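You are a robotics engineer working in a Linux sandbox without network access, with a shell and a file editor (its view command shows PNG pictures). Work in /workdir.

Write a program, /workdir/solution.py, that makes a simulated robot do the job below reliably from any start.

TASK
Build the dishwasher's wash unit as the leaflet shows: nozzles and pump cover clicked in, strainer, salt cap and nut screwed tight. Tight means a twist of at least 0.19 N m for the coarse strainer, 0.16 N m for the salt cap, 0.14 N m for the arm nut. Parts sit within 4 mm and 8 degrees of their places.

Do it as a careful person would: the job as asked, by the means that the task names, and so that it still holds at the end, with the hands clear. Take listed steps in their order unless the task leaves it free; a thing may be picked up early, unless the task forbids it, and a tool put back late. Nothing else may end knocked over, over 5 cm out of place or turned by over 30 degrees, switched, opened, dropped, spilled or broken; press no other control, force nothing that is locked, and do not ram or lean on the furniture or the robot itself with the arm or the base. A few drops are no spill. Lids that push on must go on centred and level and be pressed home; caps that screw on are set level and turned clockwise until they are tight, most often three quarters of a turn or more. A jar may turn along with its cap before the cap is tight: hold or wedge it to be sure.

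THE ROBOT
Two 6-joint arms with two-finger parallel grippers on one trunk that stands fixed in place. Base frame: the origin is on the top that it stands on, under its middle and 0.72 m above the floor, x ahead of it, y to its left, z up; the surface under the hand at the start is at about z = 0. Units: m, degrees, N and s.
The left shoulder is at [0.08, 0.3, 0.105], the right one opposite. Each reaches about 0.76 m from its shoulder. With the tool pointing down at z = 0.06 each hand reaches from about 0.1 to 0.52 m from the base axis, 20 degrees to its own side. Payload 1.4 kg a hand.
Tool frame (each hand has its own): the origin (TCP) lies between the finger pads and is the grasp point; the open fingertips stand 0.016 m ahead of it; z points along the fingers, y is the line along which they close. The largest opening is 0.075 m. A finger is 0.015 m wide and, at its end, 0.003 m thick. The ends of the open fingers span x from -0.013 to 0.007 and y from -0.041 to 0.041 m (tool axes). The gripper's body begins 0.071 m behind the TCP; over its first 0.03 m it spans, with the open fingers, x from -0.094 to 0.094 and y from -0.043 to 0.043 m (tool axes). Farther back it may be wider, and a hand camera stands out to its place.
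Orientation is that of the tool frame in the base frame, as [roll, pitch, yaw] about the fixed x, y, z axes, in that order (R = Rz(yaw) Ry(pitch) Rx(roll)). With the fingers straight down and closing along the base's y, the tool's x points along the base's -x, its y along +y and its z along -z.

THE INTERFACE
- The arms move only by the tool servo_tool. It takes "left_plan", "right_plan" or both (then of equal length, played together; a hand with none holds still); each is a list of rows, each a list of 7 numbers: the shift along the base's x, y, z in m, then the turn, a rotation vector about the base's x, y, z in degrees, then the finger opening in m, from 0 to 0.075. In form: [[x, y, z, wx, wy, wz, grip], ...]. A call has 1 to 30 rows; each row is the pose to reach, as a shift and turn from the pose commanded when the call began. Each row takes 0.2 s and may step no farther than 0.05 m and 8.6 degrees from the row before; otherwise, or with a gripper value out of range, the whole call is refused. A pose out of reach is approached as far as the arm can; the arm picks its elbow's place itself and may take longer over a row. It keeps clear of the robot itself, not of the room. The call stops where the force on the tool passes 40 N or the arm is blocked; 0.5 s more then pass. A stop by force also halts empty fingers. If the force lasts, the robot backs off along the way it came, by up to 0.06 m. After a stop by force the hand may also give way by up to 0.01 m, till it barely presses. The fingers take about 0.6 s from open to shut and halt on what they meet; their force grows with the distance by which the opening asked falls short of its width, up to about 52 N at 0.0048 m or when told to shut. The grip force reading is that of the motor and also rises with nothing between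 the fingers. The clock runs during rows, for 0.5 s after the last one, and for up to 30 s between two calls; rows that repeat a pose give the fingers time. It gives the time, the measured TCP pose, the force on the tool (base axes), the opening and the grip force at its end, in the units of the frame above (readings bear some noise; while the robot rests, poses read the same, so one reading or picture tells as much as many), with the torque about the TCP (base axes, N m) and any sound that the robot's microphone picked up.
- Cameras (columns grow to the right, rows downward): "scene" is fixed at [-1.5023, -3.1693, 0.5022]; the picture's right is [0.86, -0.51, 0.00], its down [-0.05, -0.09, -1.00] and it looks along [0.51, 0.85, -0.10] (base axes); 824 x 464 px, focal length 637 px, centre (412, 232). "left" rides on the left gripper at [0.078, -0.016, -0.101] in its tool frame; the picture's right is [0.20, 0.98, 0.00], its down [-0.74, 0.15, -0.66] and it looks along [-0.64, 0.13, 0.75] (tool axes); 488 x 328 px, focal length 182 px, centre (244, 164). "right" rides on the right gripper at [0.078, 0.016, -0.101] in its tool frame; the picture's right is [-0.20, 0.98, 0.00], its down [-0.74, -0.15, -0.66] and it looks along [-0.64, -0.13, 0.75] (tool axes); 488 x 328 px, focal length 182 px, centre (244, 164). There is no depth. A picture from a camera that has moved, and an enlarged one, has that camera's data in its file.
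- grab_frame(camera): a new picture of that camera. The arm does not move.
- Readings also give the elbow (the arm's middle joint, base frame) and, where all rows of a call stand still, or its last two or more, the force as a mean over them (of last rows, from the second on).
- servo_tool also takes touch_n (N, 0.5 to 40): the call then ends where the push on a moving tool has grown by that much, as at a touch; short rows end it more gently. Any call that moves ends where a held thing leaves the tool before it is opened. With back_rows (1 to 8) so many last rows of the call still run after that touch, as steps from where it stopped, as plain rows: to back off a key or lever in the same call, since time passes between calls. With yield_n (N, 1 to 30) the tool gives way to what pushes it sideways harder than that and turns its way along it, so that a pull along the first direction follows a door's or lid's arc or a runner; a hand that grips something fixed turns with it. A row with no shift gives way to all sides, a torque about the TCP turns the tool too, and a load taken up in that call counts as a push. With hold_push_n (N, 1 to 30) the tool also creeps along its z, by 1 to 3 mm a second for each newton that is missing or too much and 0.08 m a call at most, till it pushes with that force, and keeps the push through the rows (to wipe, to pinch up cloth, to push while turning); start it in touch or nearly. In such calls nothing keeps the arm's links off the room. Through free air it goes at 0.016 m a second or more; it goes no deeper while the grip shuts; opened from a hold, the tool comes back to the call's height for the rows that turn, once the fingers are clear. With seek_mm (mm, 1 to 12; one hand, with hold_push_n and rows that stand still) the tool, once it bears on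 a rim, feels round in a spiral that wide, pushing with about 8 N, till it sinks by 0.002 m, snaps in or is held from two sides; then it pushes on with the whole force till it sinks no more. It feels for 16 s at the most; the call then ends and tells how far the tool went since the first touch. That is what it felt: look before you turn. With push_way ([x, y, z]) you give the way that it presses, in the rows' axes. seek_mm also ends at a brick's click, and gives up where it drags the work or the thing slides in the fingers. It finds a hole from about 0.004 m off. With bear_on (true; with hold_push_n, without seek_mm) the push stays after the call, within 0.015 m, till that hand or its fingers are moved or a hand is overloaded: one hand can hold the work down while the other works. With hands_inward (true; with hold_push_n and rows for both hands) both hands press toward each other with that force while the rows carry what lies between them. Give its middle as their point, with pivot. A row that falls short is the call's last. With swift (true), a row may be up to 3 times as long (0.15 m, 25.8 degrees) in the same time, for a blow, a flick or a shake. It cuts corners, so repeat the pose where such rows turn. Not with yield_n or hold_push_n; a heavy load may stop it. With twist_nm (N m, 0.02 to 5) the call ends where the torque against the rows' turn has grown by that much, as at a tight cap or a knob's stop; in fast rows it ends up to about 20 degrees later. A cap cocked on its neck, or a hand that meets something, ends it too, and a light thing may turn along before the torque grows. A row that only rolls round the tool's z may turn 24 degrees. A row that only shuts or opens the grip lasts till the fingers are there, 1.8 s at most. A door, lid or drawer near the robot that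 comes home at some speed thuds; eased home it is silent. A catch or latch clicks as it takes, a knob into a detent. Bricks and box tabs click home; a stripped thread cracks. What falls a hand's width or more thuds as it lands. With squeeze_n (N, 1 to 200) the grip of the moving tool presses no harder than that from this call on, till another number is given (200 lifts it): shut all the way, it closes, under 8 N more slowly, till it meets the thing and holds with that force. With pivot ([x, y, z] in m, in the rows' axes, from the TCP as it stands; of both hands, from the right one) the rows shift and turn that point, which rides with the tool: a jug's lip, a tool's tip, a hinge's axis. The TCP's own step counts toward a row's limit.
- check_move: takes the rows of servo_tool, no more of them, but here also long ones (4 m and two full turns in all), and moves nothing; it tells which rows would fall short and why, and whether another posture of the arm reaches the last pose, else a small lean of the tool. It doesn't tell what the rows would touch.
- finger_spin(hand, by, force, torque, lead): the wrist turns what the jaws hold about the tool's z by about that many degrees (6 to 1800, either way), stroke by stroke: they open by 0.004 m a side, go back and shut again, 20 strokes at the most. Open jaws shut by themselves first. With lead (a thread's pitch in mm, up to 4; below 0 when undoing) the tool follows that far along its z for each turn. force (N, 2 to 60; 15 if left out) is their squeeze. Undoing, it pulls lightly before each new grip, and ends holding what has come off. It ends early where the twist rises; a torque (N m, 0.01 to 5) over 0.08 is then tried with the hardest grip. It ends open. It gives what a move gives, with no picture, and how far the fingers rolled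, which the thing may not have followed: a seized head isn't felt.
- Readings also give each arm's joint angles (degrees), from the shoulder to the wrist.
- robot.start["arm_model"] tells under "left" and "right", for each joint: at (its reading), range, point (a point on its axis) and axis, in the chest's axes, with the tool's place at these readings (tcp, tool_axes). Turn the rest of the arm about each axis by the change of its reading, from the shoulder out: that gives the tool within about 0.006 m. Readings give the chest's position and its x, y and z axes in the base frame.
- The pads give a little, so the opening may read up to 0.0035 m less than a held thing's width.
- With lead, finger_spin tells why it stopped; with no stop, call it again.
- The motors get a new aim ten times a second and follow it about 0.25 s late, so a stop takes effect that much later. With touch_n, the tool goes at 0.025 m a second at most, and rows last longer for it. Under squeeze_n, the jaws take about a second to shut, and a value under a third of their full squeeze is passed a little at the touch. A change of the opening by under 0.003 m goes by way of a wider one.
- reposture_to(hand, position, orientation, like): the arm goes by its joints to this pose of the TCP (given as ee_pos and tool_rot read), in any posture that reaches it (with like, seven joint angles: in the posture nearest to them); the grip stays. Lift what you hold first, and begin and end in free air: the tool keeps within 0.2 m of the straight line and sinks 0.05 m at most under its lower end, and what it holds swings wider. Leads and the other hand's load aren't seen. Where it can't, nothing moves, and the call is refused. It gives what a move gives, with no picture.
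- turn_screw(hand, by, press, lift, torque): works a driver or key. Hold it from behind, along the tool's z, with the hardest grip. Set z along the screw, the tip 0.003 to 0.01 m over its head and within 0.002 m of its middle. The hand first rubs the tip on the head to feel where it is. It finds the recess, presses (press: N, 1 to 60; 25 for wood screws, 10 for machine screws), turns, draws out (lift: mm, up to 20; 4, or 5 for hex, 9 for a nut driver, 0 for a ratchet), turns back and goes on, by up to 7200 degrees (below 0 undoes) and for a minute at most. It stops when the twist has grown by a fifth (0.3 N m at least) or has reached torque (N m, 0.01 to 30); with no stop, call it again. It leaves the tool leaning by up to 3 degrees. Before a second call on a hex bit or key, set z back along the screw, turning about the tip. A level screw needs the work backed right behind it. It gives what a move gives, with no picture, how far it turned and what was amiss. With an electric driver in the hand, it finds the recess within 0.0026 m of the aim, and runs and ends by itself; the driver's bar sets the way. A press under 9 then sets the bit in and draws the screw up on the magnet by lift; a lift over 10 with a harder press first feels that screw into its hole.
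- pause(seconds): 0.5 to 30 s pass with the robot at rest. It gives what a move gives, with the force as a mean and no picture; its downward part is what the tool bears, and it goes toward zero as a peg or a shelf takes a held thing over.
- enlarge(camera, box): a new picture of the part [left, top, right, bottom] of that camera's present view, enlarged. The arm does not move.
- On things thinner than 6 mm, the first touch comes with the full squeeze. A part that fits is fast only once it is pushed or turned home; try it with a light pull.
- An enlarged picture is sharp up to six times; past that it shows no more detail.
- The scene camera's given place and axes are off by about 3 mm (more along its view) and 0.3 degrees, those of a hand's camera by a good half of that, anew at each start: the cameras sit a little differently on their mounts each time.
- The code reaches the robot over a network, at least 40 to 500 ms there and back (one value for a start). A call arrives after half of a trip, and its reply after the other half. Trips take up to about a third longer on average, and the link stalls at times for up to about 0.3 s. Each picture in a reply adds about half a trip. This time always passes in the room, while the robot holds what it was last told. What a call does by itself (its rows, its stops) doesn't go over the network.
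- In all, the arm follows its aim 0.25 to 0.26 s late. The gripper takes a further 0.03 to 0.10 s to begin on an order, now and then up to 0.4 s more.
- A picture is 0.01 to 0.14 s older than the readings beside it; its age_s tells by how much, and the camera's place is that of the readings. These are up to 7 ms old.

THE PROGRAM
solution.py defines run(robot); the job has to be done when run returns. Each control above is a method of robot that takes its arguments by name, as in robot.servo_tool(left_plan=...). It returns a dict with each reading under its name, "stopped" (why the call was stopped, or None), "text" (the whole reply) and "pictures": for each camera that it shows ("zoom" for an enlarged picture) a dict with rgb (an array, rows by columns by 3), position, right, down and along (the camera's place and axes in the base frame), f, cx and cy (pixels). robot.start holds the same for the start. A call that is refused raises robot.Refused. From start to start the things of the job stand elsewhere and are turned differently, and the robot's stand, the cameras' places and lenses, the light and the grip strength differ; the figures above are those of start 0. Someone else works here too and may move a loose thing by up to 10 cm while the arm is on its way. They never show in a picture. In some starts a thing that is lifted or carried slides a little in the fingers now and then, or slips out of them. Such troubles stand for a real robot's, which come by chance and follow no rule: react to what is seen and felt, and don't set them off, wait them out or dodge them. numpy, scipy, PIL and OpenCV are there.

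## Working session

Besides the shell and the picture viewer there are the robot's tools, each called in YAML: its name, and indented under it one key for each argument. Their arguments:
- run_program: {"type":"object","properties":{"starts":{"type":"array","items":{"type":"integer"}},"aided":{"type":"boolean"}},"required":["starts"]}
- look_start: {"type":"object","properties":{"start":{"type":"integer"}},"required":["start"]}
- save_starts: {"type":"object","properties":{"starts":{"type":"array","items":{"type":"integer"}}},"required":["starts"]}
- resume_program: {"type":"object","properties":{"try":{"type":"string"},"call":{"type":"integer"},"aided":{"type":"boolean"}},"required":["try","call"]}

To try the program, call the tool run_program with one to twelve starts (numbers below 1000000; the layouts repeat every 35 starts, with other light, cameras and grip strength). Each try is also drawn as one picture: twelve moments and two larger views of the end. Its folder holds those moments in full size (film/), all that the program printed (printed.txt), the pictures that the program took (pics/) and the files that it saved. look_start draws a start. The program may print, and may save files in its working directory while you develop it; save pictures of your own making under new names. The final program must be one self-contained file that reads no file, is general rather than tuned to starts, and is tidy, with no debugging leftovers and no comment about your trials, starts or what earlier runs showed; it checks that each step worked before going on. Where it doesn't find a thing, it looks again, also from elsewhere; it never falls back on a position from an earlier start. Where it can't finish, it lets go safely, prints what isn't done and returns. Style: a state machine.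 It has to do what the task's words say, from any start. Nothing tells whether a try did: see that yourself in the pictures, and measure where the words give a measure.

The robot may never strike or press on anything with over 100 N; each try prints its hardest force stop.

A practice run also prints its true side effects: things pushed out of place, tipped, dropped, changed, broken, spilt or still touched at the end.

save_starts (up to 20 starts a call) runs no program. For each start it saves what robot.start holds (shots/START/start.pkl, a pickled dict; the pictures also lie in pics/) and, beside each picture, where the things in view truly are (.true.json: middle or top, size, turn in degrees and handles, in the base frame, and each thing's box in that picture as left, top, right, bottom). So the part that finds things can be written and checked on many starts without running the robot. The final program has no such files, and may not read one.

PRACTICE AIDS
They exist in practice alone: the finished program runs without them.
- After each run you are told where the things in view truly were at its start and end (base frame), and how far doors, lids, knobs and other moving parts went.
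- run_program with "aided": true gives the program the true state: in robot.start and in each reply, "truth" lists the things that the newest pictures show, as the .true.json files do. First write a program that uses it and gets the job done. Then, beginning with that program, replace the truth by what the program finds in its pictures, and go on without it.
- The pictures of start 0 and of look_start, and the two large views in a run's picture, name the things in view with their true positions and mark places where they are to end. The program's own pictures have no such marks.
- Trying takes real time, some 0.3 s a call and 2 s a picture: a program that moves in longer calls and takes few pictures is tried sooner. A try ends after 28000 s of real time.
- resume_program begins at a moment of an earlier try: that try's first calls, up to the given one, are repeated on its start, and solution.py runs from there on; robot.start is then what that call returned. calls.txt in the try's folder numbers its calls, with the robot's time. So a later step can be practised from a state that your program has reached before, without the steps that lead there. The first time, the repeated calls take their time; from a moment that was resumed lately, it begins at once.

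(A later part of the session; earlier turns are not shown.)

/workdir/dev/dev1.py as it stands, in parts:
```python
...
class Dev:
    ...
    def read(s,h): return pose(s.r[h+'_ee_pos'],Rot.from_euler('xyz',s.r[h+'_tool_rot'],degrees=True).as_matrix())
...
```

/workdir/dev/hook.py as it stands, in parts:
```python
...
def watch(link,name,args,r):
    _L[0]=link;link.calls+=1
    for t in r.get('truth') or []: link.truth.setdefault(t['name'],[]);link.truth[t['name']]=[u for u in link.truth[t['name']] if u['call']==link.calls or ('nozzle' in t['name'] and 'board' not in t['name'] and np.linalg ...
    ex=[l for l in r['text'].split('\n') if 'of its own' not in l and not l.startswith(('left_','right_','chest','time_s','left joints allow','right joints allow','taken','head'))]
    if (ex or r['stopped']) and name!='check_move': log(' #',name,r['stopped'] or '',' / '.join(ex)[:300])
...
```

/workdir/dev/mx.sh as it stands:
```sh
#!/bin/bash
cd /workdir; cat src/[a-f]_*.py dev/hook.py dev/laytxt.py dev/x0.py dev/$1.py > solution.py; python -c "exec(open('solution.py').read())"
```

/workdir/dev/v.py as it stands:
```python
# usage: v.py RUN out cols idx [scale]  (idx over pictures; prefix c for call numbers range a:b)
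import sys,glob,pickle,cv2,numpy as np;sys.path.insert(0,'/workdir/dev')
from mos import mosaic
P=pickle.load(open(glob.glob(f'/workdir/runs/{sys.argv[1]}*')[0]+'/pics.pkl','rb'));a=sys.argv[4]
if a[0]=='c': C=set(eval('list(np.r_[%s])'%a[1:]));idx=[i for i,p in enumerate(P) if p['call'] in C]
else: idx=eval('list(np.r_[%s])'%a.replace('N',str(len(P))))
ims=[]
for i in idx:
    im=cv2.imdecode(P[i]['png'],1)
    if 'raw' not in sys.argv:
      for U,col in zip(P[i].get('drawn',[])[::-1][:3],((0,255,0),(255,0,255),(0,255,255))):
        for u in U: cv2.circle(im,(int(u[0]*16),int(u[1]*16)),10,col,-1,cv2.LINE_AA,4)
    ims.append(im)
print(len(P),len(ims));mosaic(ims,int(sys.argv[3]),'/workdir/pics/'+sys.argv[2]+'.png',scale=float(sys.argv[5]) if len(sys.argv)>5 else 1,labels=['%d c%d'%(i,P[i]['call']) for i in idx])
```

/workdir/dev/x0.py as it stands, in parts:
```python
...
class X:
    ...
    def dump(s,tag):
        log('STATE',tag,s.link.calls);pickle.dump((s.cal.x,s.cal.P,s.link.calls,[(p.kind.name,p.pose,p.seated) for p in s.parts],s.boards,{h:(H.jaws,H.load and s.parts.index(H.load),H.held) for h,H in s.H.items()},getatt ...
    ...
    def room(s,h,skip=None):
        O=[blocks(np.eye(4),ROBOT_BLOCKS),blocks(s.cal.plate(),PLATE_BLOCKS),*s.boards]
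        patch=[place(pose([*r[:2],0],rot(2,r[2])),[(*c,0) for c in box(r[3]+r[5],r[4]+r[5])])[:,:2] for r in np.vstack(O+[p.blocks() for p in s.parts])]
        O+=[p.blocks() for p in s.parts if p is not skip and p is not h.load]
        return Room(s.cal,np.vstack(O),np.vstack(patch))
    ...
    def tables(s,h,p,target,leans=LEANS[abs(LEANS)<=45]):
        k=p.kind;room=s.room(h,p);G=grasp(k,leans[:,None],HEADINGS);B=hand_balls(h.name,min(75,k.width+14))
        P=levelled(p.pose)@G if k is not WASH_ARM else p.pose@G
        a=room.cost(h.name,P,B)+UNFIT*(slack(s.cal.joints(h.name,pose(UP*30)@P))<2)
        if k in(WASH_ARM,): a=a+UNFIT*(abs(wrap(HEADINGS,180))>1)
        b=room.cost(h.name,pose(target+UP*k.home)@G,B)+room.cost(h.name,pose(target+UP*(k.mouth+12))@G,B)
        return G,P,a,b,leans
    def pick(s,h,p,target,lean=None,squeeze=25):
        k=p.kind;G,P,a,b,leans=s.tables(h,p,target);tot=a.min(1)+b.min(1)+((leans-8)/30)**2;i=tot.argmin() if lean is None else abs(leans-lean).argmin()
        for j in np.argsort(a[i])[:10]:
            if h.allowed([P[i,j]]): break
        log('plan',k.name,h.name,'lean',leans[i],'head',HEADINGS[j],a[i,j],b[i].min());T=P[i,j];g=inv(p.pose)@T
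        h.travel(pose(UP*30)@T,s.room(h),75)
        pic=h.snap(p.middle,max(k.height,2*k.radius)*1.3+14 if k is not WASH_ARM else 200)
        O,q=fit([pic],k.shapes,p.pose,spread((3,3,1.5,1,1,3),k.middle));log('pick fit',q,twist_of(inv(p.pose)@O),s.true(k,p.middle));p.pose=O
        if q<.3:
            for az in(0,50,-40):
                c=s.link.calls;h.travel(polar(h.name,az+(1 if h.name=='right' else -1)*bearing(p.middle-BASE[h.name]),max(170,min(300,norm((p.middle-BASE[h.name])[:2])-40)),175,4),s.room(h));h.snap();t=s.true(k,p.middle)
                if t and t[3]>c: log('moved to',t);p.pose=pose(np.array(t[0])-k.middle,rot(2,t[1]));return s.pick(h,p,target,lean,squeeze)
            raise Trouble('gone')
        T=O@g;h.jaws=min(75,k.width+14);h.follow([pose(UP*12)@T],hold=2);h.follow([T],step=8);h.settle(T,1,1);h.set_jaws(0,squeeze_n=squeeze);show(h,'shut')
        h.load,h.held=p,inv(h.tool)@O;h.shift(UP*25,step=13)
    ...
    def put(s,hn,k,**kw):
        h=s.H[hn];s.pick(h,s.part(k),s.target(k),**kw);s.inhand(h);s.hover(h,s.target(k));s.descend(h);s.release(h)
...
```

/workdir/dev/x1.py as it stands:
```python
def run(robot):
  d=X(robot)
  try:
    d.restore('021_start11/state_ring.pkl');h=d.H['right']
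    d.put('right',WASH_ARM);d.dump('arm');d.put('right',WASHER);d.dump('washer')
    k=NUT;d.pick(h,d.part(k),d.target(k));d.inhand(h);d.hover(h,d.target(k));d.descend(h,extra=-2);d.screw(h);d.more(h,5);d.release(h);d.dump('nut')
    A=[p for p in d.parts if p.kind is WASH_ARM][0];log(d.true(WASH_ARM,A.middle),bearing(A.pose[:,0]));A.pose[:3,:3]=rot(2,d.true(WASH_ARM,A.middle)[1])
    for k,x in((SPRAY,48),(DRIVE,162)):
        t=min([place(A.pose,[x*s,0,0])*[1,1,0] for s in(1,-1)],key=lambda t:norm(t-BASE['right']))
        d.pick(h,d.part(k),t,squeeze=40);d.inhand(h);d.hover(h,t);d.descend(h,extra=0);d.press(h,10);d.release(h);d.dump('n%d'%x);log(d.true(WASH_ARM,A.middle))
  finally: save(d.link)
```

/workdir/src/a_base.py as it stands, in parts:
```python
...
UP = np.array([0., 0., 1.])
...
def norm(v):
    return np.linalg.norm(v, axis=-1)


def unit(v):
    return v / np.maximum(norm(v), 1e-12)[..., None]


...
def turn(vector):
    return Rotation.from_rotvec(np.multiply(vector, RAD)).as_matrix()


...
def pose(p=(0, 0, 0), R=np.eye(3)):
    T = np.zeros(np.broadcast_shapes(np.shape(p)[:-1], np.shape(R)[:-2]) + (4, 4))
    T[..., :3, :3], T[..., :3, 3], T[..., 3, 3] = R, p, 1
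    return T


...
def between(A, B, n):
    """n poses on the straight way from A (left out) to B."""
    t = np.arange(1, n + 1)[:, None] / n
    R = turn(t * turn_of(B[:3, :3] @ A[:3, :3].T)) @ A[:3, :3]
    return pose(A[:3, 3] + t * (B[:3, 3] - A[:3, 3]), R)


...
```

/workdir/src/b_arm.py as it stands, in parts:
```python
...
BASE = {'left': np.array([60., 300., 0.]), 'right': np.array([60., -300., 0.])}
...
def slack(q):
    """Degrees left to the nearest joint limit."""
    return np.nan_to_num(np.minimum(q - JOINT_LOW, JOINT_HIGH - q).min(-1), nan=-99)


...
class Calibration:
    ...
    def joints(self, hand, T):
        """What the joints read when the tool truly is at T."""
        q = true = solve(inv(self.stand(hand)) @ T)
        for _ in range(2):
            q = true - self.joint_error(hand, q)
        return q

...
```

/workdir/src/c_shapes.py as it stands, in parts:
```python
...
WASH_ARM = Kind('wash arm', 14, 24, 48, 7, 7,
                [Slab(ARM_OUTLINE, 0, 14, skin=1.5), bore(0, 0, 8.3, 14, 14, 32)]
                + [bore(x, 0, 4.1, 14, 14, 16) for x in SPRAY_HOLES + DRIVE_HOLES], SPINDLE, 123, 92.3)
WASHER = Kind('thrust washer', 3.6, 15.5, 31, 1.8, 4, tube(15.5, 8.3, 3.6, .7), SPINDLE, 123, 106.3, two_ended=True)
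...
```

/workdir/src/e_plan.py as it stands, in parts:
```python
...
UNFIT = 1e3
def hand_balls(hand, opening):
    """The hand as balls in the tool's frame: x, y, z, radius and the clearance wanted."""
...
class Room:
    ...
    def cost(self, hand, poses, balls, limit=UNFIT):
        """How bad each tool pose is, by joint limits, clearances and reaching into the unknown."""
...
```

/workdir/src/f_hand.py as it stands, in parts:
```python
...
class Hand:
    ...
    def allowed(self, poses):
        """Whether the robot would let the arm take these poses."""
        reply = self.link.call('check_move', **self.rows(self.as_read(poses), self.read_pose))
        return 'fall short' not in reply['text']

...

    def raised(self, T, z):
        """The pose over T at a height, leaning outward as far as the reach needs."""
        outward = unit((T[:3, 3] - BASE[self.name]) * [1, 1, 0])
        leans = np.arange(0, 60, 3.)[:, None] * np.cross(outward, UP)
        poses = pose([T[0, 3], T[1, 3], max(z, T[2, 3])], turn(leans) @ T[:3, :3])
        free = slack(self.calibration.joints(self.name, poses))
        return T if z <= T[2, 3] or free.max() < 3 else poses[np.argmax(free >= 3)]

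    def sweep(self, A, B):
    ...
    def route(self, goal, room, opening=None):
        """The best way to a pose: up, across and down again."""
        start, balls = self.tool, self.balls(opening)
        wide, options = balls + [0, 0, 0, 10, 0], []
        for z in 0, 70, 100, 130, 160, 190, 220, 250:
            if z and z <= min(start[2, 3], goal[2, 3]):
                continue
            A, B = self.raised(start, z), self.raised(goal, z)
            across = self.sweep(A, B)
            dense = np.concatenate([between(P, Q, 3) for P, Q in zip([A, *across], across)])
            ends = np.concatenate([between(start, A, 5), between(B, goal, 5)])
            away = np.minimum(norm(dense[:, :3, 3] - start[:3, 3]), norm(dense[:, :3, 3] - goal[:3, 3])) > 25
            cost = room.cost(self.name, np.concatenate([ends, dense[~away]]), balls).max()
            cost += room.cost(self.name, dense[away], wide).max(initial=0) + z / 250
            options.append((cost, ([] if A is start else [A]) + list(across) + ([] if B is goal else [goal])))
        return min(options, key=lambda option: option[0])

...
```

resume_program:
  try: "021_start11"
  call: 254
  aided: true

```text
start 11: the program crashed; ended at 464 s after 44 calls; force stops 1, the hardest at 40 N; side effects: none; picture: runs/022_start11/film.png
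truly, at the start (base frame, m): sump plate middle [0.28, -0.041, 0.062], turned -91.0 degrees; check valve middle [0.311, 0.364, 0.023], turned 161.0 degrees; mesh sleeve middle [0.242, 0.323, 0.028], turned 152.0 degrees; arm pillar middle [0.532, 0.266, 0.031], turned 56.0 degrees; bearing ring middle [0.35, -0.29, 0.02], turned -90.0 degrees; wash arm middle [0.445, -0.03, 0.019], turned -90.0 degrees; thrust washer middle [0.35, -0.38, 0.018], turned -90.0 degrees; pump cover middle [0.125, 0.079, 0.017], turned 41.0 degrees; coarse strainer middle [0.433, 0.364, 0.038], turned -177.0 degrees; salt cap middle [0.381, 0.281, 0.019], turned 147.0 degrees; arm nut middle [0.138, -0.386, 0.011], turned 88.0 degrees; drive nozzle middle [0.467, -0.295, 0.011], turned 9.0 degrees; spray nozzle middle [0.321, -0.481, 0.011], turned -30.0 degrees; spray nozzle middle [0.516, -0.341, 0.011], turned -54.0 degrees; sump board middle [0.339, 0.276, 0.012], turned -88.0 degrees; nozzle board middle [0.33, -0.335, 0.01], turned -90.0 degrees
truly, at the end (base frame, m): sump plate middle [0.28, -0.04, 0.062], turned -91.0 degrees; check valve middle [0.327, -0.116, 0.039], turned 141.0 degrees; pump impeller middle [0.329, 0.034, 0.036], turned -143.0 degrees; mesh sleeve middle [0.241, 0.042, 0.042], turned 140.0 degrees; arm pillar middle [0.279, -0.04, 0.053], turned -15.0 degrees; wash arm middle [0.28, -0.041, 0.099], turned -128.0 degrees; thrust washer middle [0.28, -0.041, 0.108], turned 36.0 degrees; pump cover middle [0.329, 0.034, 0.039], turned 143.0 degrees; coarse strainer middle [0.241, 0.042, 0.054], turned 7.0 degrees; salt cap middle [0.238, -0.122, 0.036], turned 62.0 degrees; arm nut middle [0.138, -0.386, 0.011], turned 88.0 degrees; spray nozzle middle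 [0.24, -0.315, 0.023], turned -135.0 degrees; spray nozzle middle [0.159, -0.049, 0.011], turned 43.0 degrees; spray nozzle middle [0.159, -0.244, 0.011], turned 74.0 degrees; spray nozzle middle [0.321, -0.481, 0.011], turned -30.0 degrees; spray nozzle middle [0.149, -0.152, 0.011], turned 19.0 degrees
far: 1, the hardest at 40 N
281|440 held 0.69 move [ 0.7 -0.8  0.2] [-0.3  0.2  0. ] at [ 2.1 -0.3 11.6]
281|440 head 52.50 27.33 ok [45.  52.5 60. ]
281|440 travel right cost 4.4 top 162
282|446  # servo_tool  stops so far: 1, the hardest at 40 N
283|446 held 0.72 move [ 0.1  0.  -0.1] [-0.1  0.1  0. ] at [ 2.1 -0.3 11.5]
285|446 seat 0.84 [-1.   1.5 -0.6]
286|449  # servo_tool  stops so far: 1, the hardest at 40 N
287|450  # servo_tool  stops so far: 1, the hardest at 40 N
288|451  # servo_tool  stops so far: 1, the hardest at 40 N
289|452  # servo_tool  stops so far: 1, the hardest at 40 N
289|452 near foot [  0.4  -0.2 127.2] tilt [-0.6 -0.5] head 52.5 [279.5 -38.8 140.1] F [0.8 0.4 3.1] T [-0.03, 0.0, 0.02] o 30.9 23.10
290|455  # servo_tool  stops so far: 1, the hardest at 40 N
290|455 down foot [ -2.3  -1.3 110.2] tilt [ 0.1 -0.2] head 52.1 [277.  -39.8 123. ] F [ 0.  -0.1  6.1] T [0.02, 0.03, 0.0] o 30.9 22.80
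291|456  # servo_tool  stops so far: 1, the hardest at 40 N
292|458  # servo_tool  stops so far: 1, the hardest at 40 N
293|458 true ([280.0, -41.0, 108.0], 36.0, 0, 293) want [279.  -39.5 107.5] plate ([280.0, -40.0, 62.0], -91.0, 0, 293)
293|458 STATE washer 293
297|458 plan arm nut right lean -15.00 head 315.00 0.49 0.46
297|458 travel right cost 36.0 top 220
298|464  # servo_tool stopped in row 14 (right hand): the arm was blocked (arm near the robot's body); the commanded pose is now the measured one stops so far: 2, the hardest at 40 N / stopped in row 14 (right hand): the arm was blocked (arm near the robot's body); the commanded pose is now the measured one
Traceback (most recent call last):
  File "solution.py", line 1006, in run
    k=NUT;d.pick(h,d.part(k),d.target(k));d.inhand(h);d.hover(h,d.target(k));d.descend(h,extra=-2);d.screw(h);d.more(h,5);d.release(h);d.dump('nut')
          ~~~~~~^^^^^^^^^^^^^^^^^^^^^^^^^
  File "solution.py", line 936, in pick
    h.travel(pose(UP*30)@T,s.room(h),75)
    ~~~~~~~~^^^^^^^^^^^^^^^^^^^^^^^^^^^^
  File "solution.py", line 878, in travel
    raise Trouble(f"the {self.name} hand was stopped: {reply['stopped']}")
<run_path>.Trouble: the right hand was stopped: stopped in row 14 (right hand): the arm was blocked (arm near the robot's body); the commanded pose is now the measured one
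```

```bash
cd /workdir; sed -i "s/'taken','head'))/'taken','head','stops so far','stopped in'))/" dev/hook.py; cut -c1-250 runs/022_start11/printed.txt | grep -v "servo_tool  stops" | head -24 | sed 's/foot \[/[/; s/  */ /g'; python dev/v.py 022 a 3 0:N
```

```text
255|398 plan wash arm right lean 20.00 head 180.00 0.10 0.16
255|398 travel right cost 1.0 top 133
257|402 pick fit 0.92 [-1.5 -0.6 0.9 -0.2 -0.2 -0.1] ([445.0, -30.0, 19.0], -90.0, 0, 257)
261|409 shut [444.1 -32.1 26.9] F [0.1 0.2 0.2] T [0.05, 0.03, 0.0] o 47.5 23.70
263|411 held 0.87 move [-0.8 -0.4 0.1] [-1. -0. 0.4] at [-1.9 -0.8 7.9]
263|411 head 52.50 0.24 ok [ 0. 7.5 15. 22.5 30. 37.5 45. 52.5 60. 67.5 75. 82.5 90. 97.5 105. 112.5 120. 127.5 330. 337.5 345. 352.5]
263|411 travel right cost 1.4 top 168
265|415 held 0.87 move [-0. 0. 0.] [ 0.1 -0. -0. ] at [-1.9 -0.8 7.9]
267|415 seat 0.89 [-0.8 1.9 -0.2]
269|419 near [ 0.2 -0. 126.6] tilt [-0.2 0.1] head 52.5 [276. -42.2 140.2] F [-0.4 -0.2 -1. ] T [0.0, 0.03, -0.06] o 47.5 24.10
270|423 down [-0.3 -0.1 93.4] tilt [-0.1 -0.4] head 52.5 [275.5 -42.3 107. ] F [-1. -0.4 -0.5] T [-0.02, 0.02, 0.01] o 47.5 23.50
273|426 true ([280.0, -40.0, 99.0], -128.0, 0, 273) want [279.2 -39.2 99.1] plate ([280.0, -40.0, 62.0], -91.0, 0, 273)
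273|426 STATE arm 273
274|426 plan thrust washer right lean 5.00 head 15.00 0.09 20.68
274|426 travel right cost 3.0 top 160
276|433 pick fit 0.60 [ 1.1 1.6 5.5 0.3 -0.6 0. ] ([350.0, -380.0, 18.0], -90.0, 0, 276)
279|438 shut [ 351.1 -381.4 35. ] F [-0.3 0.2 0.2] T [0.05, -0.04, 0.0] o 30.9 22.70
281|440 held 0.69 move [ 0.7 -0.8 0.2] [-0.3 0.2 0. ] at [ 2.1 -0.3 11.6]
281|440 head 52.50 27.33 ok [45. 52.5 60. ]
281|440 travel right cost 4.4 top 162
283|446 held 0.72 move [ 0.1 0. -0.1] [-0.1 0.1 0. ] at [ 2.1 -0.3 11.5]
285|446 seat 0.84 [-1. 1.5 -0.6]
289|452 near [ 0.4 -0.2 127.2] tilt [-0.6 -0.5] head 52.5 [279.5 -38.8 140.1] F [0.8 0.4 3.1] T [-0.03, 0.0, 0.02] o 30.9 23.10
290|455 down [ -2.3 -1.3 110.2] tilt [ 0.1 -0.2] head 52.1 [277. -39.8 123. ] F [ 0. -0.1 6.1] T [0.02, 0.03, 0.0] o 30.9 22.80
12 12
```

View /workdir/pics/a.png

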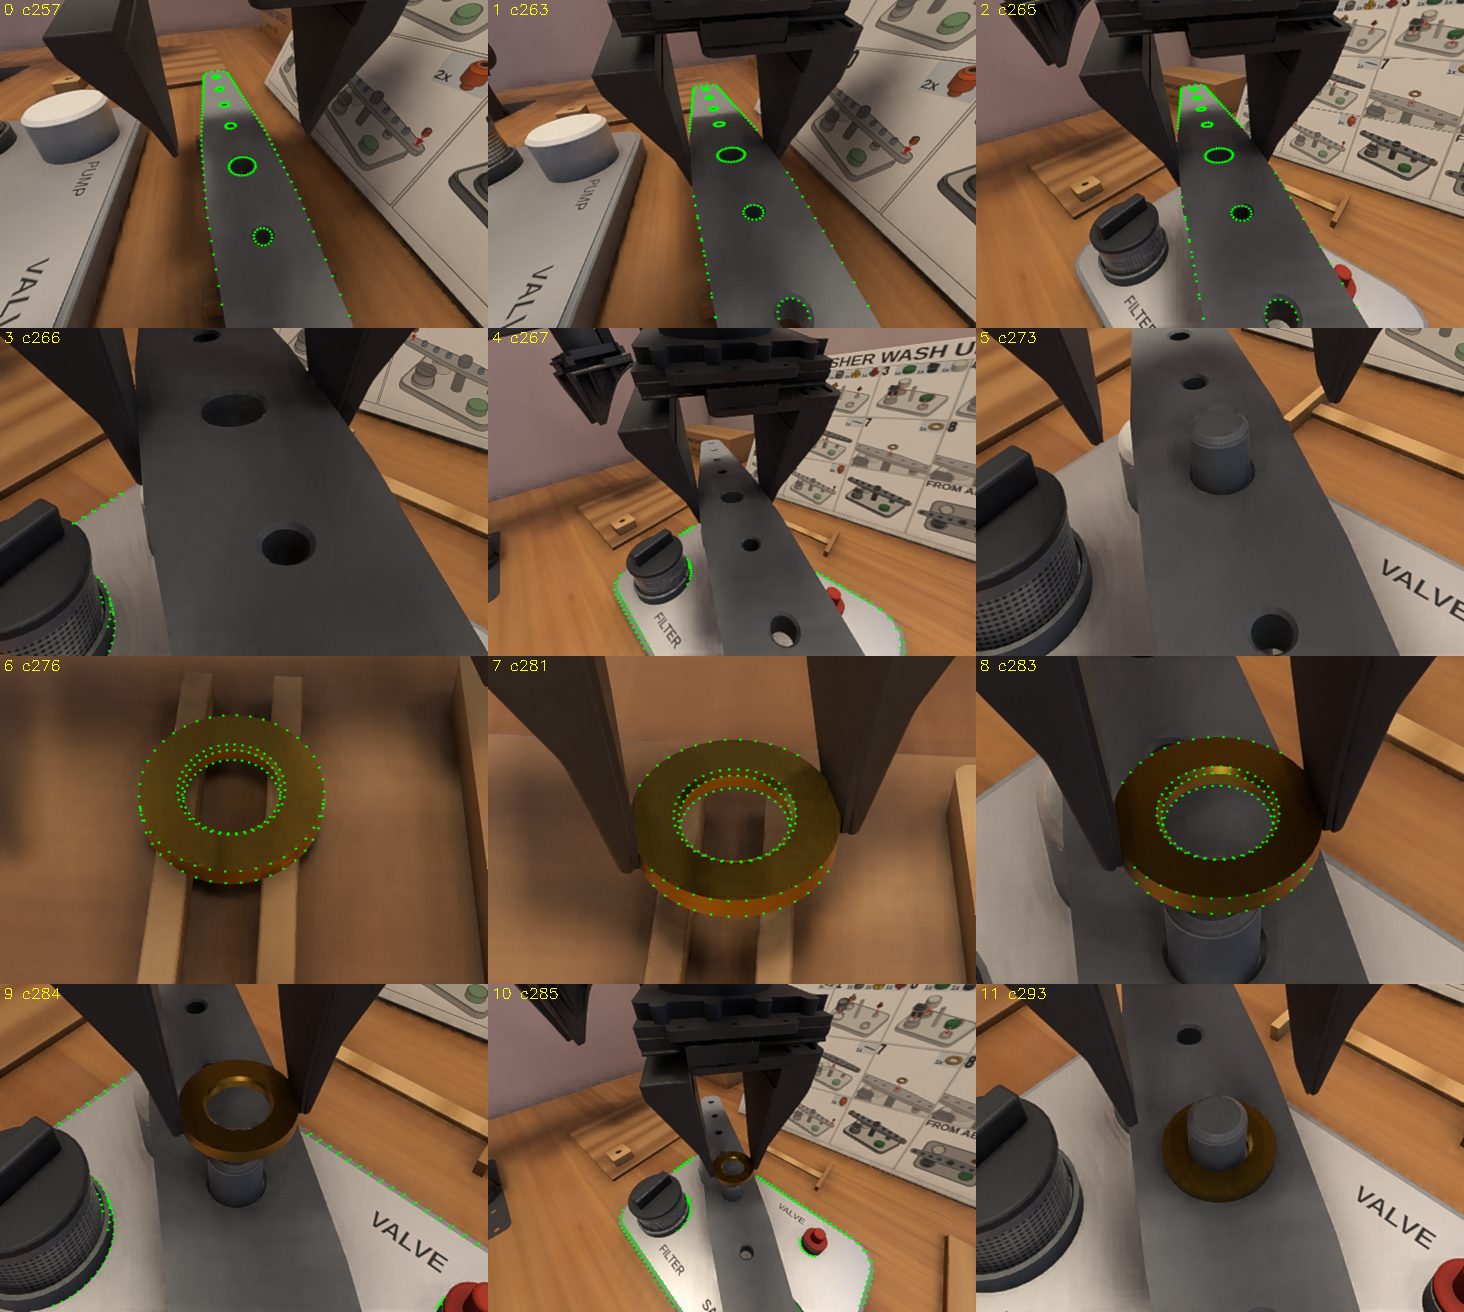

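```bash
cd /workdir; grep -n "^27[7-9]\|^280" runs/022_start11/printed.txt | cut -c1-330; sed -n 272,283p runs/022_start11/calls.txt; tail -3 runs/022_start11/calls.txt
```

```text
30:277|435  # servo_tool  stops so far: 1, the hardest at 40 N
31:278|437  # servo_tool  stops so far: 1, the hardest at 40 N
32:279|438  # servo_tool  stops so far: 1, the hardest at 40 N
33:279|438 shut [ 351.1 -381.4   35. ] F [-0.3  0.2  0.2] T [0.05, -0.04, 0.0] o 30.9 22.70
34:280|440  # servo_tool  stops so far: 1, the hardest at 40 N
272 425.6 s servo_tool
273 426.0 s enlarge
274 427.1 s check_move
275 432.7 s servo_tool
276 433.1 s enlarge
277 435.4 s servo_tool
278 436.7 s servo_tool
279 438.4 s servo_tool
280 439.6 s servo_tool
281 439.9 s enlarge
282 446.0 s servo_tool
283 446.4 s enlarge
296 459.9 s check_move
297 460.3 s check_move
298 464.2 s servo_tool
```

```bash
cd /workdir; grep -n "stops so far" runs/022_start11/printed.txt runs/021_start11/printed.txt | head -3 | cut -c1-400;
```

```text
runs/022_start11/printed.txt:3:256|402  # servo_tool  stops so far: 1, the hardest at 40 N
runs/022_start11/printed.txt:5:258|405  # servo_tool  stops so far: 1, the hardest at 40 N
runs/022_start11/printed.txt:6:259|406  # servo_tool  stops so far: 1, the hardest at 40 N
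```

```bash
cd /workdir; python - <<'E'
s=open('src/f_hand.py').read()
s=s.replace('''    def raised(self, T, z):
        """The pose over T at a height, leaning outward as far as the reach needs."""
        outward = unit((T[:3, 3] - BASE[self.name]) * [1, 1, 0])
        leans = np.arange(0, 60, 3.)[:, None] * np.cross(outward, UP)
        poses = pose([T[0, 3], T[1, 3], max(z, T[2, 3])], turn(leans) @ T[:3, :3])
        free = slack(self.calibration.joints(self.name, poses))
        return T if z <= T[2, 3] or free.max() < 3 else poses[np.argmax(free >= 3)]
''','''    def raised(self, T, z, radius=0):
        """T taken up to a height and out to a radius, leaning outward as far as the reach needs."""
        offset = (T[:3, 3] - BASE[self.name]) * [1, 1, 0]
        way = unit(offset) * max(0, radius - norm(offset)) + UP * max(0, z - T[2, 3])
        leans = np.arange(0, 60, 3.)[:, None] * np.cross(unit(offset), UP)
        poses = pose(T[:3, 3] + way, turn(leans) @ T[:3, :3])
        free = slack(self.calibration.joints(self.name, poses))
        return poses[np.argmax(free >= 3)] if way.any() and free.max() >= 3 else T
''')
s=s.replace('''        for z in 0, 70, 100, 130, 160, 190, 220, 250:
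            if z and z <= min(start[2, 3], goal[2, 3]):
                continue
            A, B = self.raised(start, z), self.raised(goal, z)
''','''        heights = [0] + [z for z in range(70, 260, 30) if z > min(start[2, 3], goal[2, 3])]
        close = min(norm((T[:3, 3] - BASE[self.name])[:2]) for T in (start, goal)) < 220
        for z, radius in [(z, radius) for z in heights for radius in (0, 180, 250)[:1 + 2 * close]]:
            A, B = self.raised(start, z, radius), self.raised(goal, z, radius)
''')
s=s.replace("ends = np.concatenate([between(start, A, 5), between(B, goal, 5)])","ends = np.concatenate([between(start, A, 8), between(B, goal, 8)])")
open('src/f_hand.py','w').write(s)
s=open('dev/x1.py').read()
s=s.replace("021_start11/state_ring","022_start11/state_washer").replace("d.put('right',WASH_ARM);d.dump('arm');d.put('right',WASHER);d.dump('washer')","")
open('dev/x1.py','w').write(s)
E
dev/mx.sh x1
```

```text
(no output)
```

resume_program:
  try: "022_start11"
  call: 293
  aided: true

```text
start 11: the program crashed; ended at 466 s after 5 calls; force stops 0; side effects: none; picture: runs/023_start11/film.png
truly, at the start (base frame, m): sump plate middle [0.28, -0.041, 0.062], turned -91.0 degrees; check valve middle [0.311, 0.364, 0.023], turned 161.0 degrees; mesh sleeve middle [0.242, 0.323, 0.028], turned 152.0 degrees; arm pillar middle [0.532, 0.266, 0.031], turned 56.0 degrees; bearing ring middle [0.35, -0.29, 0.02], turned -90.0 degrees; wash arm middle [0.445, -0.03, 0.019], turned -90.0 degrees; thrust washer middle [0.35, -0.38, 0.018], turned -90.0 degrees; pump cover middle [0.125, 0.079, 0.017], turned 41.0 degrees; coarse strainer middle [0.433, 0.364, 0.038], turned -177.0 degrees; salt cap middle [0.381, 0.281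, 0.019], turned 147.0 degrees; arm nut middle [0.138, -0.386, 0.011], turned 88.0 degrees; drive nozzle middle [0.467, -0.295, 0.011], turned 9.0 degrees; spray nozzle middle [0.321, -0.481, 0.011], turned -30.0 degrees; spray nozzle middle [0.516, -0.341, 0.011], turned -54.0 degrees; sump board middle [0.339, 0.276, 0.012], turned -88.0 degrees; nozzle board middle [0.33, -0.335, 0.01], turned -90.0 degrees
truly, at the end (base frame, m): sump plate middle [0.28, -0.04, 0.062], turned -91.0 degrees; check valve middle [0.327, -0.116, 0.039], turned 141.0 degrees; mesh sleeve middle [0.241, 0.042, 0.042], turned 140.0 degrees; arm pillar middle [0.279, -0.04, 0.053], turned -15.0 degrees; wash arm middle [0.28, -0.041, 0.099], turned -128.0 degrees; thrust washer middle [0.281, -0.039, 0.12], turned 29.0 degrees; pump cover middle [0.329, 0.034, 0.039], turned 143.0 degrees; coarse strainer middle [0.241, 0.042, 0.054], turned 7.0 degrees; salt cap middle [0.238, -0.122, 0.036], turned 62.0 degrees; arm nut middle [0.138, -0.386, 0.011], turned 88.0 degrees; spray nozzle middle [0.24, -0.315, 0.023], turned -135.0 degrees; spray nozzle middle [0.159, -0.049, 0.011], turned 43.0 degrees; spray nozzle middle [0.321, -0.481, 0.011], turned -30.0 degrees; spray nozzle middle [0.149, -0.152, 0.011], turned 19.0 degrees; nozzle board middle [0.33, -0.335, 0.01], turned -90.0 degrees; sump board middle [0.339, 0.276, 0.012], turned -88.0 degrees
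297|458 plan arm nut right lean -15.00 head 315.00 0.49 0.46
297|458 travel right cost 27.5 top 191
298|466  # servo_tool stopped in row 20 (right hand): the arm was blocked (arm near the robot's body); the commanded pose is now the measured one 
Traceback (most recent call last):
  File "solution.py", line 1007, in run
    k=NUT;d.pick(h,d.part(k),d.target(k));d.inhand(h);d.hover(h,d.target(k));d.descend(h,extra=-2);d.screw(h);d.more(h,5);d.release(h);d.dump('nut')
          ~~~~~~^^^^^^^^^^^^^^^^^^^^^^^^^
  File "solution.py", line 937, in pick
    h.travel(pose(UP*30)@T,s.room(h),75)
    ~~~~~~~~^^^^^^^^^^^^^^^^^^^^^^^^^^^^
  File "solution.py", line 879, in travel
    raise Trouble(f"the {self.name} hand was stopped: {reply['stopped']}")
<run_path>.Trouble: the right hand was stopped: stopped in row 20 (right hand): the arm was blocked (arm near the robot's body); the commanded pose is now the measured one
```

```bash
cd /workdir; python - <<'E'
s=open('dev/x0.py').read()
s=s.replace("+UNFIT*(slack(s.cal.joints(h.name,pose(UP*30)@P))<2)","+room.cost(h.name,pose(UP*30)@P,hand_balls(h.name,75))")
s=s.replace("if h.allowed([P[i,j]]): break","if h.allowed([P[i,j],pose(UP*30)@P[i,j]]): break")
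open('dev/x0.py','w').write(s)
E
dev/mx.sh x1
```

```text
(no output)
```

resume_program:
  try: "022_start11"
  call: 293
  aided: true

```text
start 11: the program ran to its end; ended at 885 s after 232 calls; force stops 1, the hardest at 40 N; side effects: none; picture: runs/024_start11/film.png
truly, at the start (base frame, m): sump plate middle [0.28, -0.041, 0.062], turned -91.0 degrees; check valve middle [0.311, 0.364, 0.023], turned 161.0 degrees; mesh sleeve middle [0.242, 0.323, 0.028], turned 152.0 degrees; arm pillar middle [0.532, 0.266, 0.031], turned 56.0 degrees; bearing ring middle [0.35, -0.29, 0.02], turned -90.0 degrees; wash arm middle [0.445, -0.03, 0.019], turned -90.0 degrees; thrust washer middle [0.35, -0.38, 0.018], turned -90.0 degrees; pump cover middle [0.125, 0.079, 0.017], turned 41.0 degrees; coarse strainer middle [0.433, 0.364, 0.038], turned -177.0 degrees; salt cap middle [0.381, 0.281, 0.019], turned 147.0 degrees; arm nut middle [0.138, -0.386, 0.011], turned 88.0 degrees; drive nozzle middle [0.467, -0.295, 0.011], turned 9.0 degrees; spray nozzle middle [0.321, -0.481, 0.011], turned -30.0 degrees; spray nozzle middle [0.516, -0.341, 0.011], turned -54.0 degrees; sump board middle [0.339, 0.276, 0.012], turned -88.0 degrees; nozzle board middle [0.33, -0.335, 0.01], turned -90.0 degrees
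truly, at the end (base frame, m): sump plate middle [0.28, -0.04, 0.062], turned -91.0 degrees; mesh sleeve middle [0.241, 0.042, 0.042], turned 140.0 degrees; arm pillar middle [0.279, -0.04, 0.053], turned -16.0 degrees; wash arm middle [0.28, -0.04, 0.099], turned -134.0 degrees; thrust washer middle [0.303, -0.031, 0.108], turned 27.0 degrees; pump cover middle [0.329, 0.034, 0.039], turned 143.0 degrees; coarse strainer middle [0.241, 0.042, 0.054], turned 7.0 degrees; salt cap middle [0.238, -0.122, 0.036], turned 62.0 degrees; arm nut middle [0.421, -0.111, 0.011], turned 176.0 degrees; spray nozzle middle [0.24, -0.315, 0.023], turned -135.0 degrees; spray nozzle middle [0.159, -0.049, 0.011], turned 43.0 degrees; spray nozzle middle [0.159, -0.244, 0.011], turned 74.0 degrees; spray nozzle middle [0.247, -0.075, 0.112], turned -138.0 degrees; spray nozzle middle [0.516, -0.341, 0.011], turned -54.0 degrees; spray nozzle middle [0.149, -0.152, 0.011], turned 19.0 degrees; drive nozzle middle [0.263, -0.2, 0.011], turned -89.0 degrees
ravel right cost 3.6 top 252
499|848 pick fit 0.77 [ 3.2 -1.1  1.5 -0.5 -1.2 -0. ] ([467.0, -295.0, 11.0], 9.0, 0, 499)
503|855 shut [ 467.7 -295.7   25. ] F [-0.5 -0.   0.6] T [-0.02, 0.01, 0.02] o 13.4 37.80
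505|856 held 0.76 move [-0.4 -1.   0.2] [-0.1  0.8  0. ] at [-0.9 -0.9  9.4]
505|856 head 45.00 8.92 ok [  0.    7.5  15.   22.5  30.   37.5  45.   52.5  60.   67.5  75.   82.5  90.   97.5 105.  112.5 120.  127.5 322.5 330.  337.5 345.  352.5]
505|856 travel right cost 1.3 top 164
507|861 held 0.75 move [-0.3 -0.1  0.4] [ 0.1  0.2 -0. ] at [-1.3 -0.9  9.8]
509|861 seat 0.84 [-0.8  2.  -1.9]
511|865 near foot [ -0.6  -0.2 108.8] tilt [ 0.2 -0. ] head 44.8 [ 175.3 -166.5  130.9] F [0.5 1.7 1. ] T [0.0, -0.02, 0.03] o 13.4 38.10
512|867 down foot [ 0.1  0.1 99.8] tilt [-0.1  0.2] head 45.0 [ 175.8 -166.2  121.8] F [ 0.3 -0.1  2.2] T [0.0, 0.05, 0.0] o 13.4 37.90
513|868 press foot [ 0.1  0.2 98.1] tilt [-0.1  0.2] head 45.0 [ 175.9 -166.1  120.1] F [0.7 0.4 3.2] T [0.0, 0.0, 0.03] o 13.4 38.40
514|870 press foot [ 0.   0.  96.8] tilt [-0.6 -0.2] head 45.0 [ 175.6 -166.5  118.8] F [ 0.1 -0.1  4.5] T [0.04, 0.01, 0.0] o 13.4 37.80
515|871 press foot [ 0.4  0.3 95.4] tilt [-0.6 -0.2] head 44.9 [ 176.  -166.2  117.4] F [ 0.3 -0.7  6.3] T [-0.02, 0.01, -0.02] o 13.4 38.30
516|873 press foot [ 0.6  0.3 94.3] tilt [-0.8 -0.4] head 44.9 [ 176.1 -166.3  116.3] F [ 0.1 -0.4  7.6] T [-0.03, 0.01, -0.03] o 13.4 37.80
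517|874 press foot [ 1.1 -0.  92.4] tilt [-0.9 -0.5] head 45.0 [ 176.6 -166.6  114.4] F [-0.2 -0.4  9. ] T [-0.02, 0.03, -0.01] o 13.4 38.20
518|876 press foot [ 0.8  0.4 91.2] tilt [-0.9 -0.6] head 45.0 [ 176.2 -166.2  113.2] F [-0.2 -0.4 10.6] T [0.01, 0.04, -0.01] o 13.4 37.80
519|877 press foot [ 0.7  0.3 89.9] tilt [-1.  -0.6] head 45.1 [ 176.1 -166.3  111.8] F [ 0.  -1.7 12.8] T [0.05, -0.04, 0.03] o 13.4 37.90
520|879 press foot [ 1.4 -0.2 88.4] tilt [-1.3 -0.6] head 44.9 [ 176.7 -166.8  110.4] F [-0.6 -1.4 14.4] T [-0.01, -0.02, 0.02] o 13.4 38.00
521|880 press foot [ 1.7 -0.6 87.4] tilt [-1.6 -0.8] head 45.0 [ 176.8 -167.3  109.3] F [-1.  -1.5 15.4] T [0.0, -0.05, 0.01] o 13.4 38.10
522|882 press foot [ 2.  -0.8 86.4] tilt [-1.7 -0.6] head 45.0 [ 177.1 -167.4  108.3] F [-0.9 -2.1 17.3] T [0.04, -0.02, 0.0] o 13.4 37.90
523|883  # servo_tool  heard: thud
525|885 true ([179.0, -166.0, 97.0], 53.0, 2, 522) want [ 178.6 -164.8  108. ] plate ([280.0, -40.0, 62.0], -91.0, 0, 525)
525|885 STATE n162 525
525|885 ([280.0, -40.0, 99.0], -134.0, 0, 525)
```

```bash
cd /workdir; cut -c1-190 runs/024_start11/printed.txt | sed 's/foot \[/[/; s/  */ /g' | grep -v regrip | awk 'NR<=16 || (NR>=40 && NR<=68)'
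```

```text
299|458 plan arm nut right lean -15.00 head 195.00 16.18 0.46
299|458 travel right cost 7.6 top 233
301|468 pick fit 0.74 [-3.3 -1.3 2.2 -0.3 0.3 -0. ] ([138.0, -386.0, 11.0], 88.0, 0, 301)
304|473 shut [ 139.5 -391.1 21.8] F [0. 0.1 0.1] T [0.0, 0.01, -0.05] o 33.2 23.00
306|475 held 0.72 move [ 0.3 -0.7 -0.4] [-0.5 0.4 -0.2] at [-0.3 -0.6 9.1]
306|475 head 165.00 0.48 ok [142.5 150. 157.5 165. 172.5 285. 292.5 300. 307.5]
306|475 travel right cost 5.1 top 202
309|487 held 0.70 move [-0.1 0. 0.1] [-0.2 -0.2 -0. ] at [-0.4 -0.6 9.2]
311|487 seat 0.78 [-2.6 0.4 -1.3]
315|493 near [ 0.5 -1.8 129. ] tilt [-0.6 0.1] head 164.9 [275.6 -42.5 146.6] F [-1.5 -1.8 6.8] T [-0.07, 0.03, -0.04] o 33.2 22.80
316|495 down [ 4.3 0.2 128.2] tilt [-2.3 -0.6] head 165.0 [278.8 -40.7 145.7] F [-3.3 -1.4 13.6] T [-0.08, 0.1, 0.02] o 33.2 22.20
316|495 range 135.00 170.00 1.12
317|497 stroke 23 [ 7.8 -0.5 128.1] tilt [-2.5 -1. ] head 142.1 [282.4 -40.8 145.7] F [-1. -1.3 11.8] T [-0.05, 0.02, 0.0] o 33.2 22.90
318|498 # servo_tool stopped in row 2 (right hand): the force on the tool passed its limit at 40 N (the readings are from after the stop); the commanded pose is now the measured one heard: 
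322|507 stroke 53 [ -0.1 -1.8 126.7] tilt [-0. 0.1] head 139.9 [275.3 -41.6 144.4] F [-0.8 -2.3 -1.2] T [0.02, 0.04, -0.03] o 0.0 9.70
326|515 stroke 83 [ 1.1 -1.1 125.5] tilt [ 0.1 -0.1] head 140.3 [276.6 -41. 143.1] F [-0.4 -0.6 -0.7] T [-0.04, -0.02, 0.02] o 0.2 0.00
430|732 stroke 769 [ -0.3 -2. 123.6] tilt [-0.3 -0.2] head 140.1 [275. -42. 141.3] F [-1. -1. 0.5] T [0.03, 0.01, 0.01] o 0.4 0.20
435|742 stroke 799 [ -0.3 -1.8 123.9] tilt [-0.2 0. ] head 139.9 [275.1 -41.7 141.5] F [-0.6 -1. 0.1] T [0.01, 0.01, 0.02] o 0.0 0.10
440|751 stroke 829 [ 0.2 -2. 123.8] tilt [-0.2 -0.1] head 140.1 [275.5 -41.9 141.5] F [-0.8 -1.3 0.1] T [-0.01, -0.01, -0.01] o 0.0 14.70
444|760 stroke 859 [ -0.7 -1.5 123.7] tilt [-0.5 -0.1] head 140.2 [274.6 -41.4 141.4] F [-0.2 -0. 0.5] T [0.0, -0.01, -0.02] o 0.0 12.00
449|770 stroke 889 [ 0.4 -1.9 123.7] tilt [-0.5 0. ] head 140.0 [275.7 -41.8 141.4] F [-0.5 -1.2 -0.3] T [-0.02, -0.02, 0.01] o 0.1 4.40
455|781 stroke 919 [ -0.3 -1.8 123.8] tilt [-0.4 0.4] head 139.8 [275. -41.6 141.4] F [-0.8 -1.4 -0.4] T [-0.01, 0.01, 0.05] o 0.0 0.10
460|790 more [ -0.9 -0.7 123.7] tilt [ 0.2 -0.6] head 166.0 [274.4 -41.7 141.3] F [-0.3 -1.5 -0.7] T [0.01, -0.02, 0.01] o 0.0 0.00
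461|792 more [ -1.2 -0.9 124. ] tilt [ 0.1 -0.4] head 162.0 [274.2 -41.7 141.7] F [-0.6 -1. -0.4] T [0.04, 0.03, 0.06] o 0.0 0.10
462|793 more [ -0.8 -1.2 124.2] tilt [ 0.3 -0.2] head 158.2 [274.7 -41.8 141.8] F [-0.3 -1.2 -0.4] T [-0.02, 0.03, 0.0] o 0.0 0.00
463|795 more [ -0.6 -1.1 123.9] tilt [-0.1 -0.5] head 153.9 [274.7 -41.6 141.5] F [-0.1 -1. -0.3] T [-0.03, -0.02, -0.02] o 0.0 0.00
464|796 more [ -0.6 -0.6 123.9] tilt [ 0.1 -0.2] head 150.3 [274.8 -40.9 141.6] F [-0.4 -1.3 -0.7] T [0.04, 0.02, 0.02] o 0.0 0.10
467|799 true ([421.0, -111.0, 11.0], 176.0, 180, 467) want [277.4 -40.6 119.3] plate ([280.0, -40.0, 62.0], -91.0, 0, 467)
467|799 STATE nut 467
467|799 ([280.0, -41.0, 99.0], -128.0, 0, 467) -127.78
468|799 plan spray nozzle right lean -15.00 head 82.50 0.56 1.97
468|799 travel right cost 2.5 top 166
470|804 pick fit 0.67 [ 2.7 0.8 1.4 0.2 -0.4 0.8] ([321.0, -481.0, 11.0], -30.0, 0, 470)
473|810 shut [ 324.9 -478.3 25.1] F [ 0. -0.1 0.2] T [-0.01, 0.01, -0.01] o 13.6 36.10
475|811 held 0.81 move [ 0. -0. 0.2] [ 1.2 -0.8 -1.2] at [ 0.9 -1. 10. ]
475|811 head 307.50 6.33 ok [142.5 150. 157.5 165. 172.5 285. 292.5 300. 307.5 315. 322.5]
475|811 travel right cost 3.1 top 160
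477|817 held 0.77 move [-0. -0.1 0. ] [ 0.9 0.4 -0.8] at [ 0.9 -1.1 10. ]
479|817 seat 0.90 [ 0.2 -3.2 -0.7]
482|822 near [ 0. 0.2 109.1] tilt [-0.1 -0.2] head -52.8 [252.7 -82.4 132.4] F [0.4 1. 0.3] T [0.01, -0.01, 0.01] o 13.6 35.90
483|824 down [ 0. -0.3 102.5] tilt [-0.1 -0.1] head -52.3 [252.7 -82.9 125.8] F [-0.4 -0.3 1.8] T [-0.03, 0.0, 0.01] o 13.6 36.10
484|825 press [ -0.1 -0.3 101.7] tilt [-0.1 -0.1] head -52.3 [252.6 -82.9 125. ] F [ 0.5 -0.3 3.9] T [-0.01, 0.01, 0.03] o 13.6 36.10
485|827 press [ -0.3 -0.1 100.9] tilt [ 0. -0.6] head -52.4 [252.4 -82.8 124.2] F [ 0.6 -0.5 4.8] T [-0.04, 0.02, -0.03] o 13.6 36.00
486|828 press [-0.7 0.3 99.7] tilt [ 0. -0.9] head -52.4 [252. -82.6 123. ] F [ 0.6 -1.3 6.3] T [-0.03, 0.0, 0.0] o 13.6 36.50
487|830 press [-0.8 0.8 98.8] tilt [ 0.1 -1.1] head -52.4 [252. -82.2 122.1] F [ 0.7 -2. 7.3] T [-0.03, 0.01, -0.01] o 13.6 36.10
```

```bash
cd /workdir; cut -c1-190 runs/024_start11/printed.txt | sed 's/foot \[/[/; s/  */ /g' | grep "^48[89]\|^49[0-8]"; grep "^318" runs/024_start11/printed.txt; python dev/v.py 024 a 3 c307:312,477:480,497,507:510,525
```

```text
488|831 press [-1.1 1.1 98.2] tilt [ 0.2 -1.4] head -52.4 [251.7 -82. 121.4] F [ 0.3 -2.8 8.6] T [-0.04, -0.01, -0.03] o 13.6 36.10
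489|833 press [-1.4 1.2 97.8] tilt [ 0.4 -1.7] head -52.5 [251.5 -82.1 121. ] F [ 0.7 -3.4 11. ] T [-0.01, -0.04, -0.05] o 13.6 36.50
490|834 press [-1.9 1.5 97.7] tilt [ 0.4 -2. ] head -52.6 [251. -81.9 120.8] F [ 0.8 -4. 11.9] T [-0.02, -0.08, -0.07] o 13.6 36.10
491|836 press [-2.2 1.8 97.3] tilt [ 0.1 -2.5] head -52.6 [250.6 -81.8 120.5] F [ 0.5 -4.8 12.8] T [-0.04, -0.08, -0.04] o 13.6 35.80
492|837 press [-2.3 1.9 97.2] tilt [ 0.1 -2.7] head -52.7 [250.4 -81.7 120.3] F [ 0.1 -5.2 13.5] T [-0.05, -0.03, -0.07] o 13.6 35.40
493|838 press [-2.5 2.3 97. ] tilt [ 0.1 -2.8] head -52.8 [250.2 -81.4 120.1] F [ 0.6 -5.7 16.1] T [-0.05, -0.14, -0.11] o 13.6 36.40
496|842 true ([250.0, -78.0, 112.0], -134.0, 3, 496) want [249.9 -80.2 109.2] plate ([280.0, -40.0, 62.0], -91.0, 0, 496)
496|842 STATE n48 496
496|842 ([280.0, -40.0, 99.0], -129.0, 0, 496)
497|842 plan drive nozzle right lean 10.00 head 352.50 0.24 1.66
497|842 travel right cost 3.6 top 252
318|498  # servo_tool stopped in row 2 (right hand): the force on the tool passed its limit at 40 N (the readings are from after the stop); the commanded pose is now the measured one heard: thud
18 10
```

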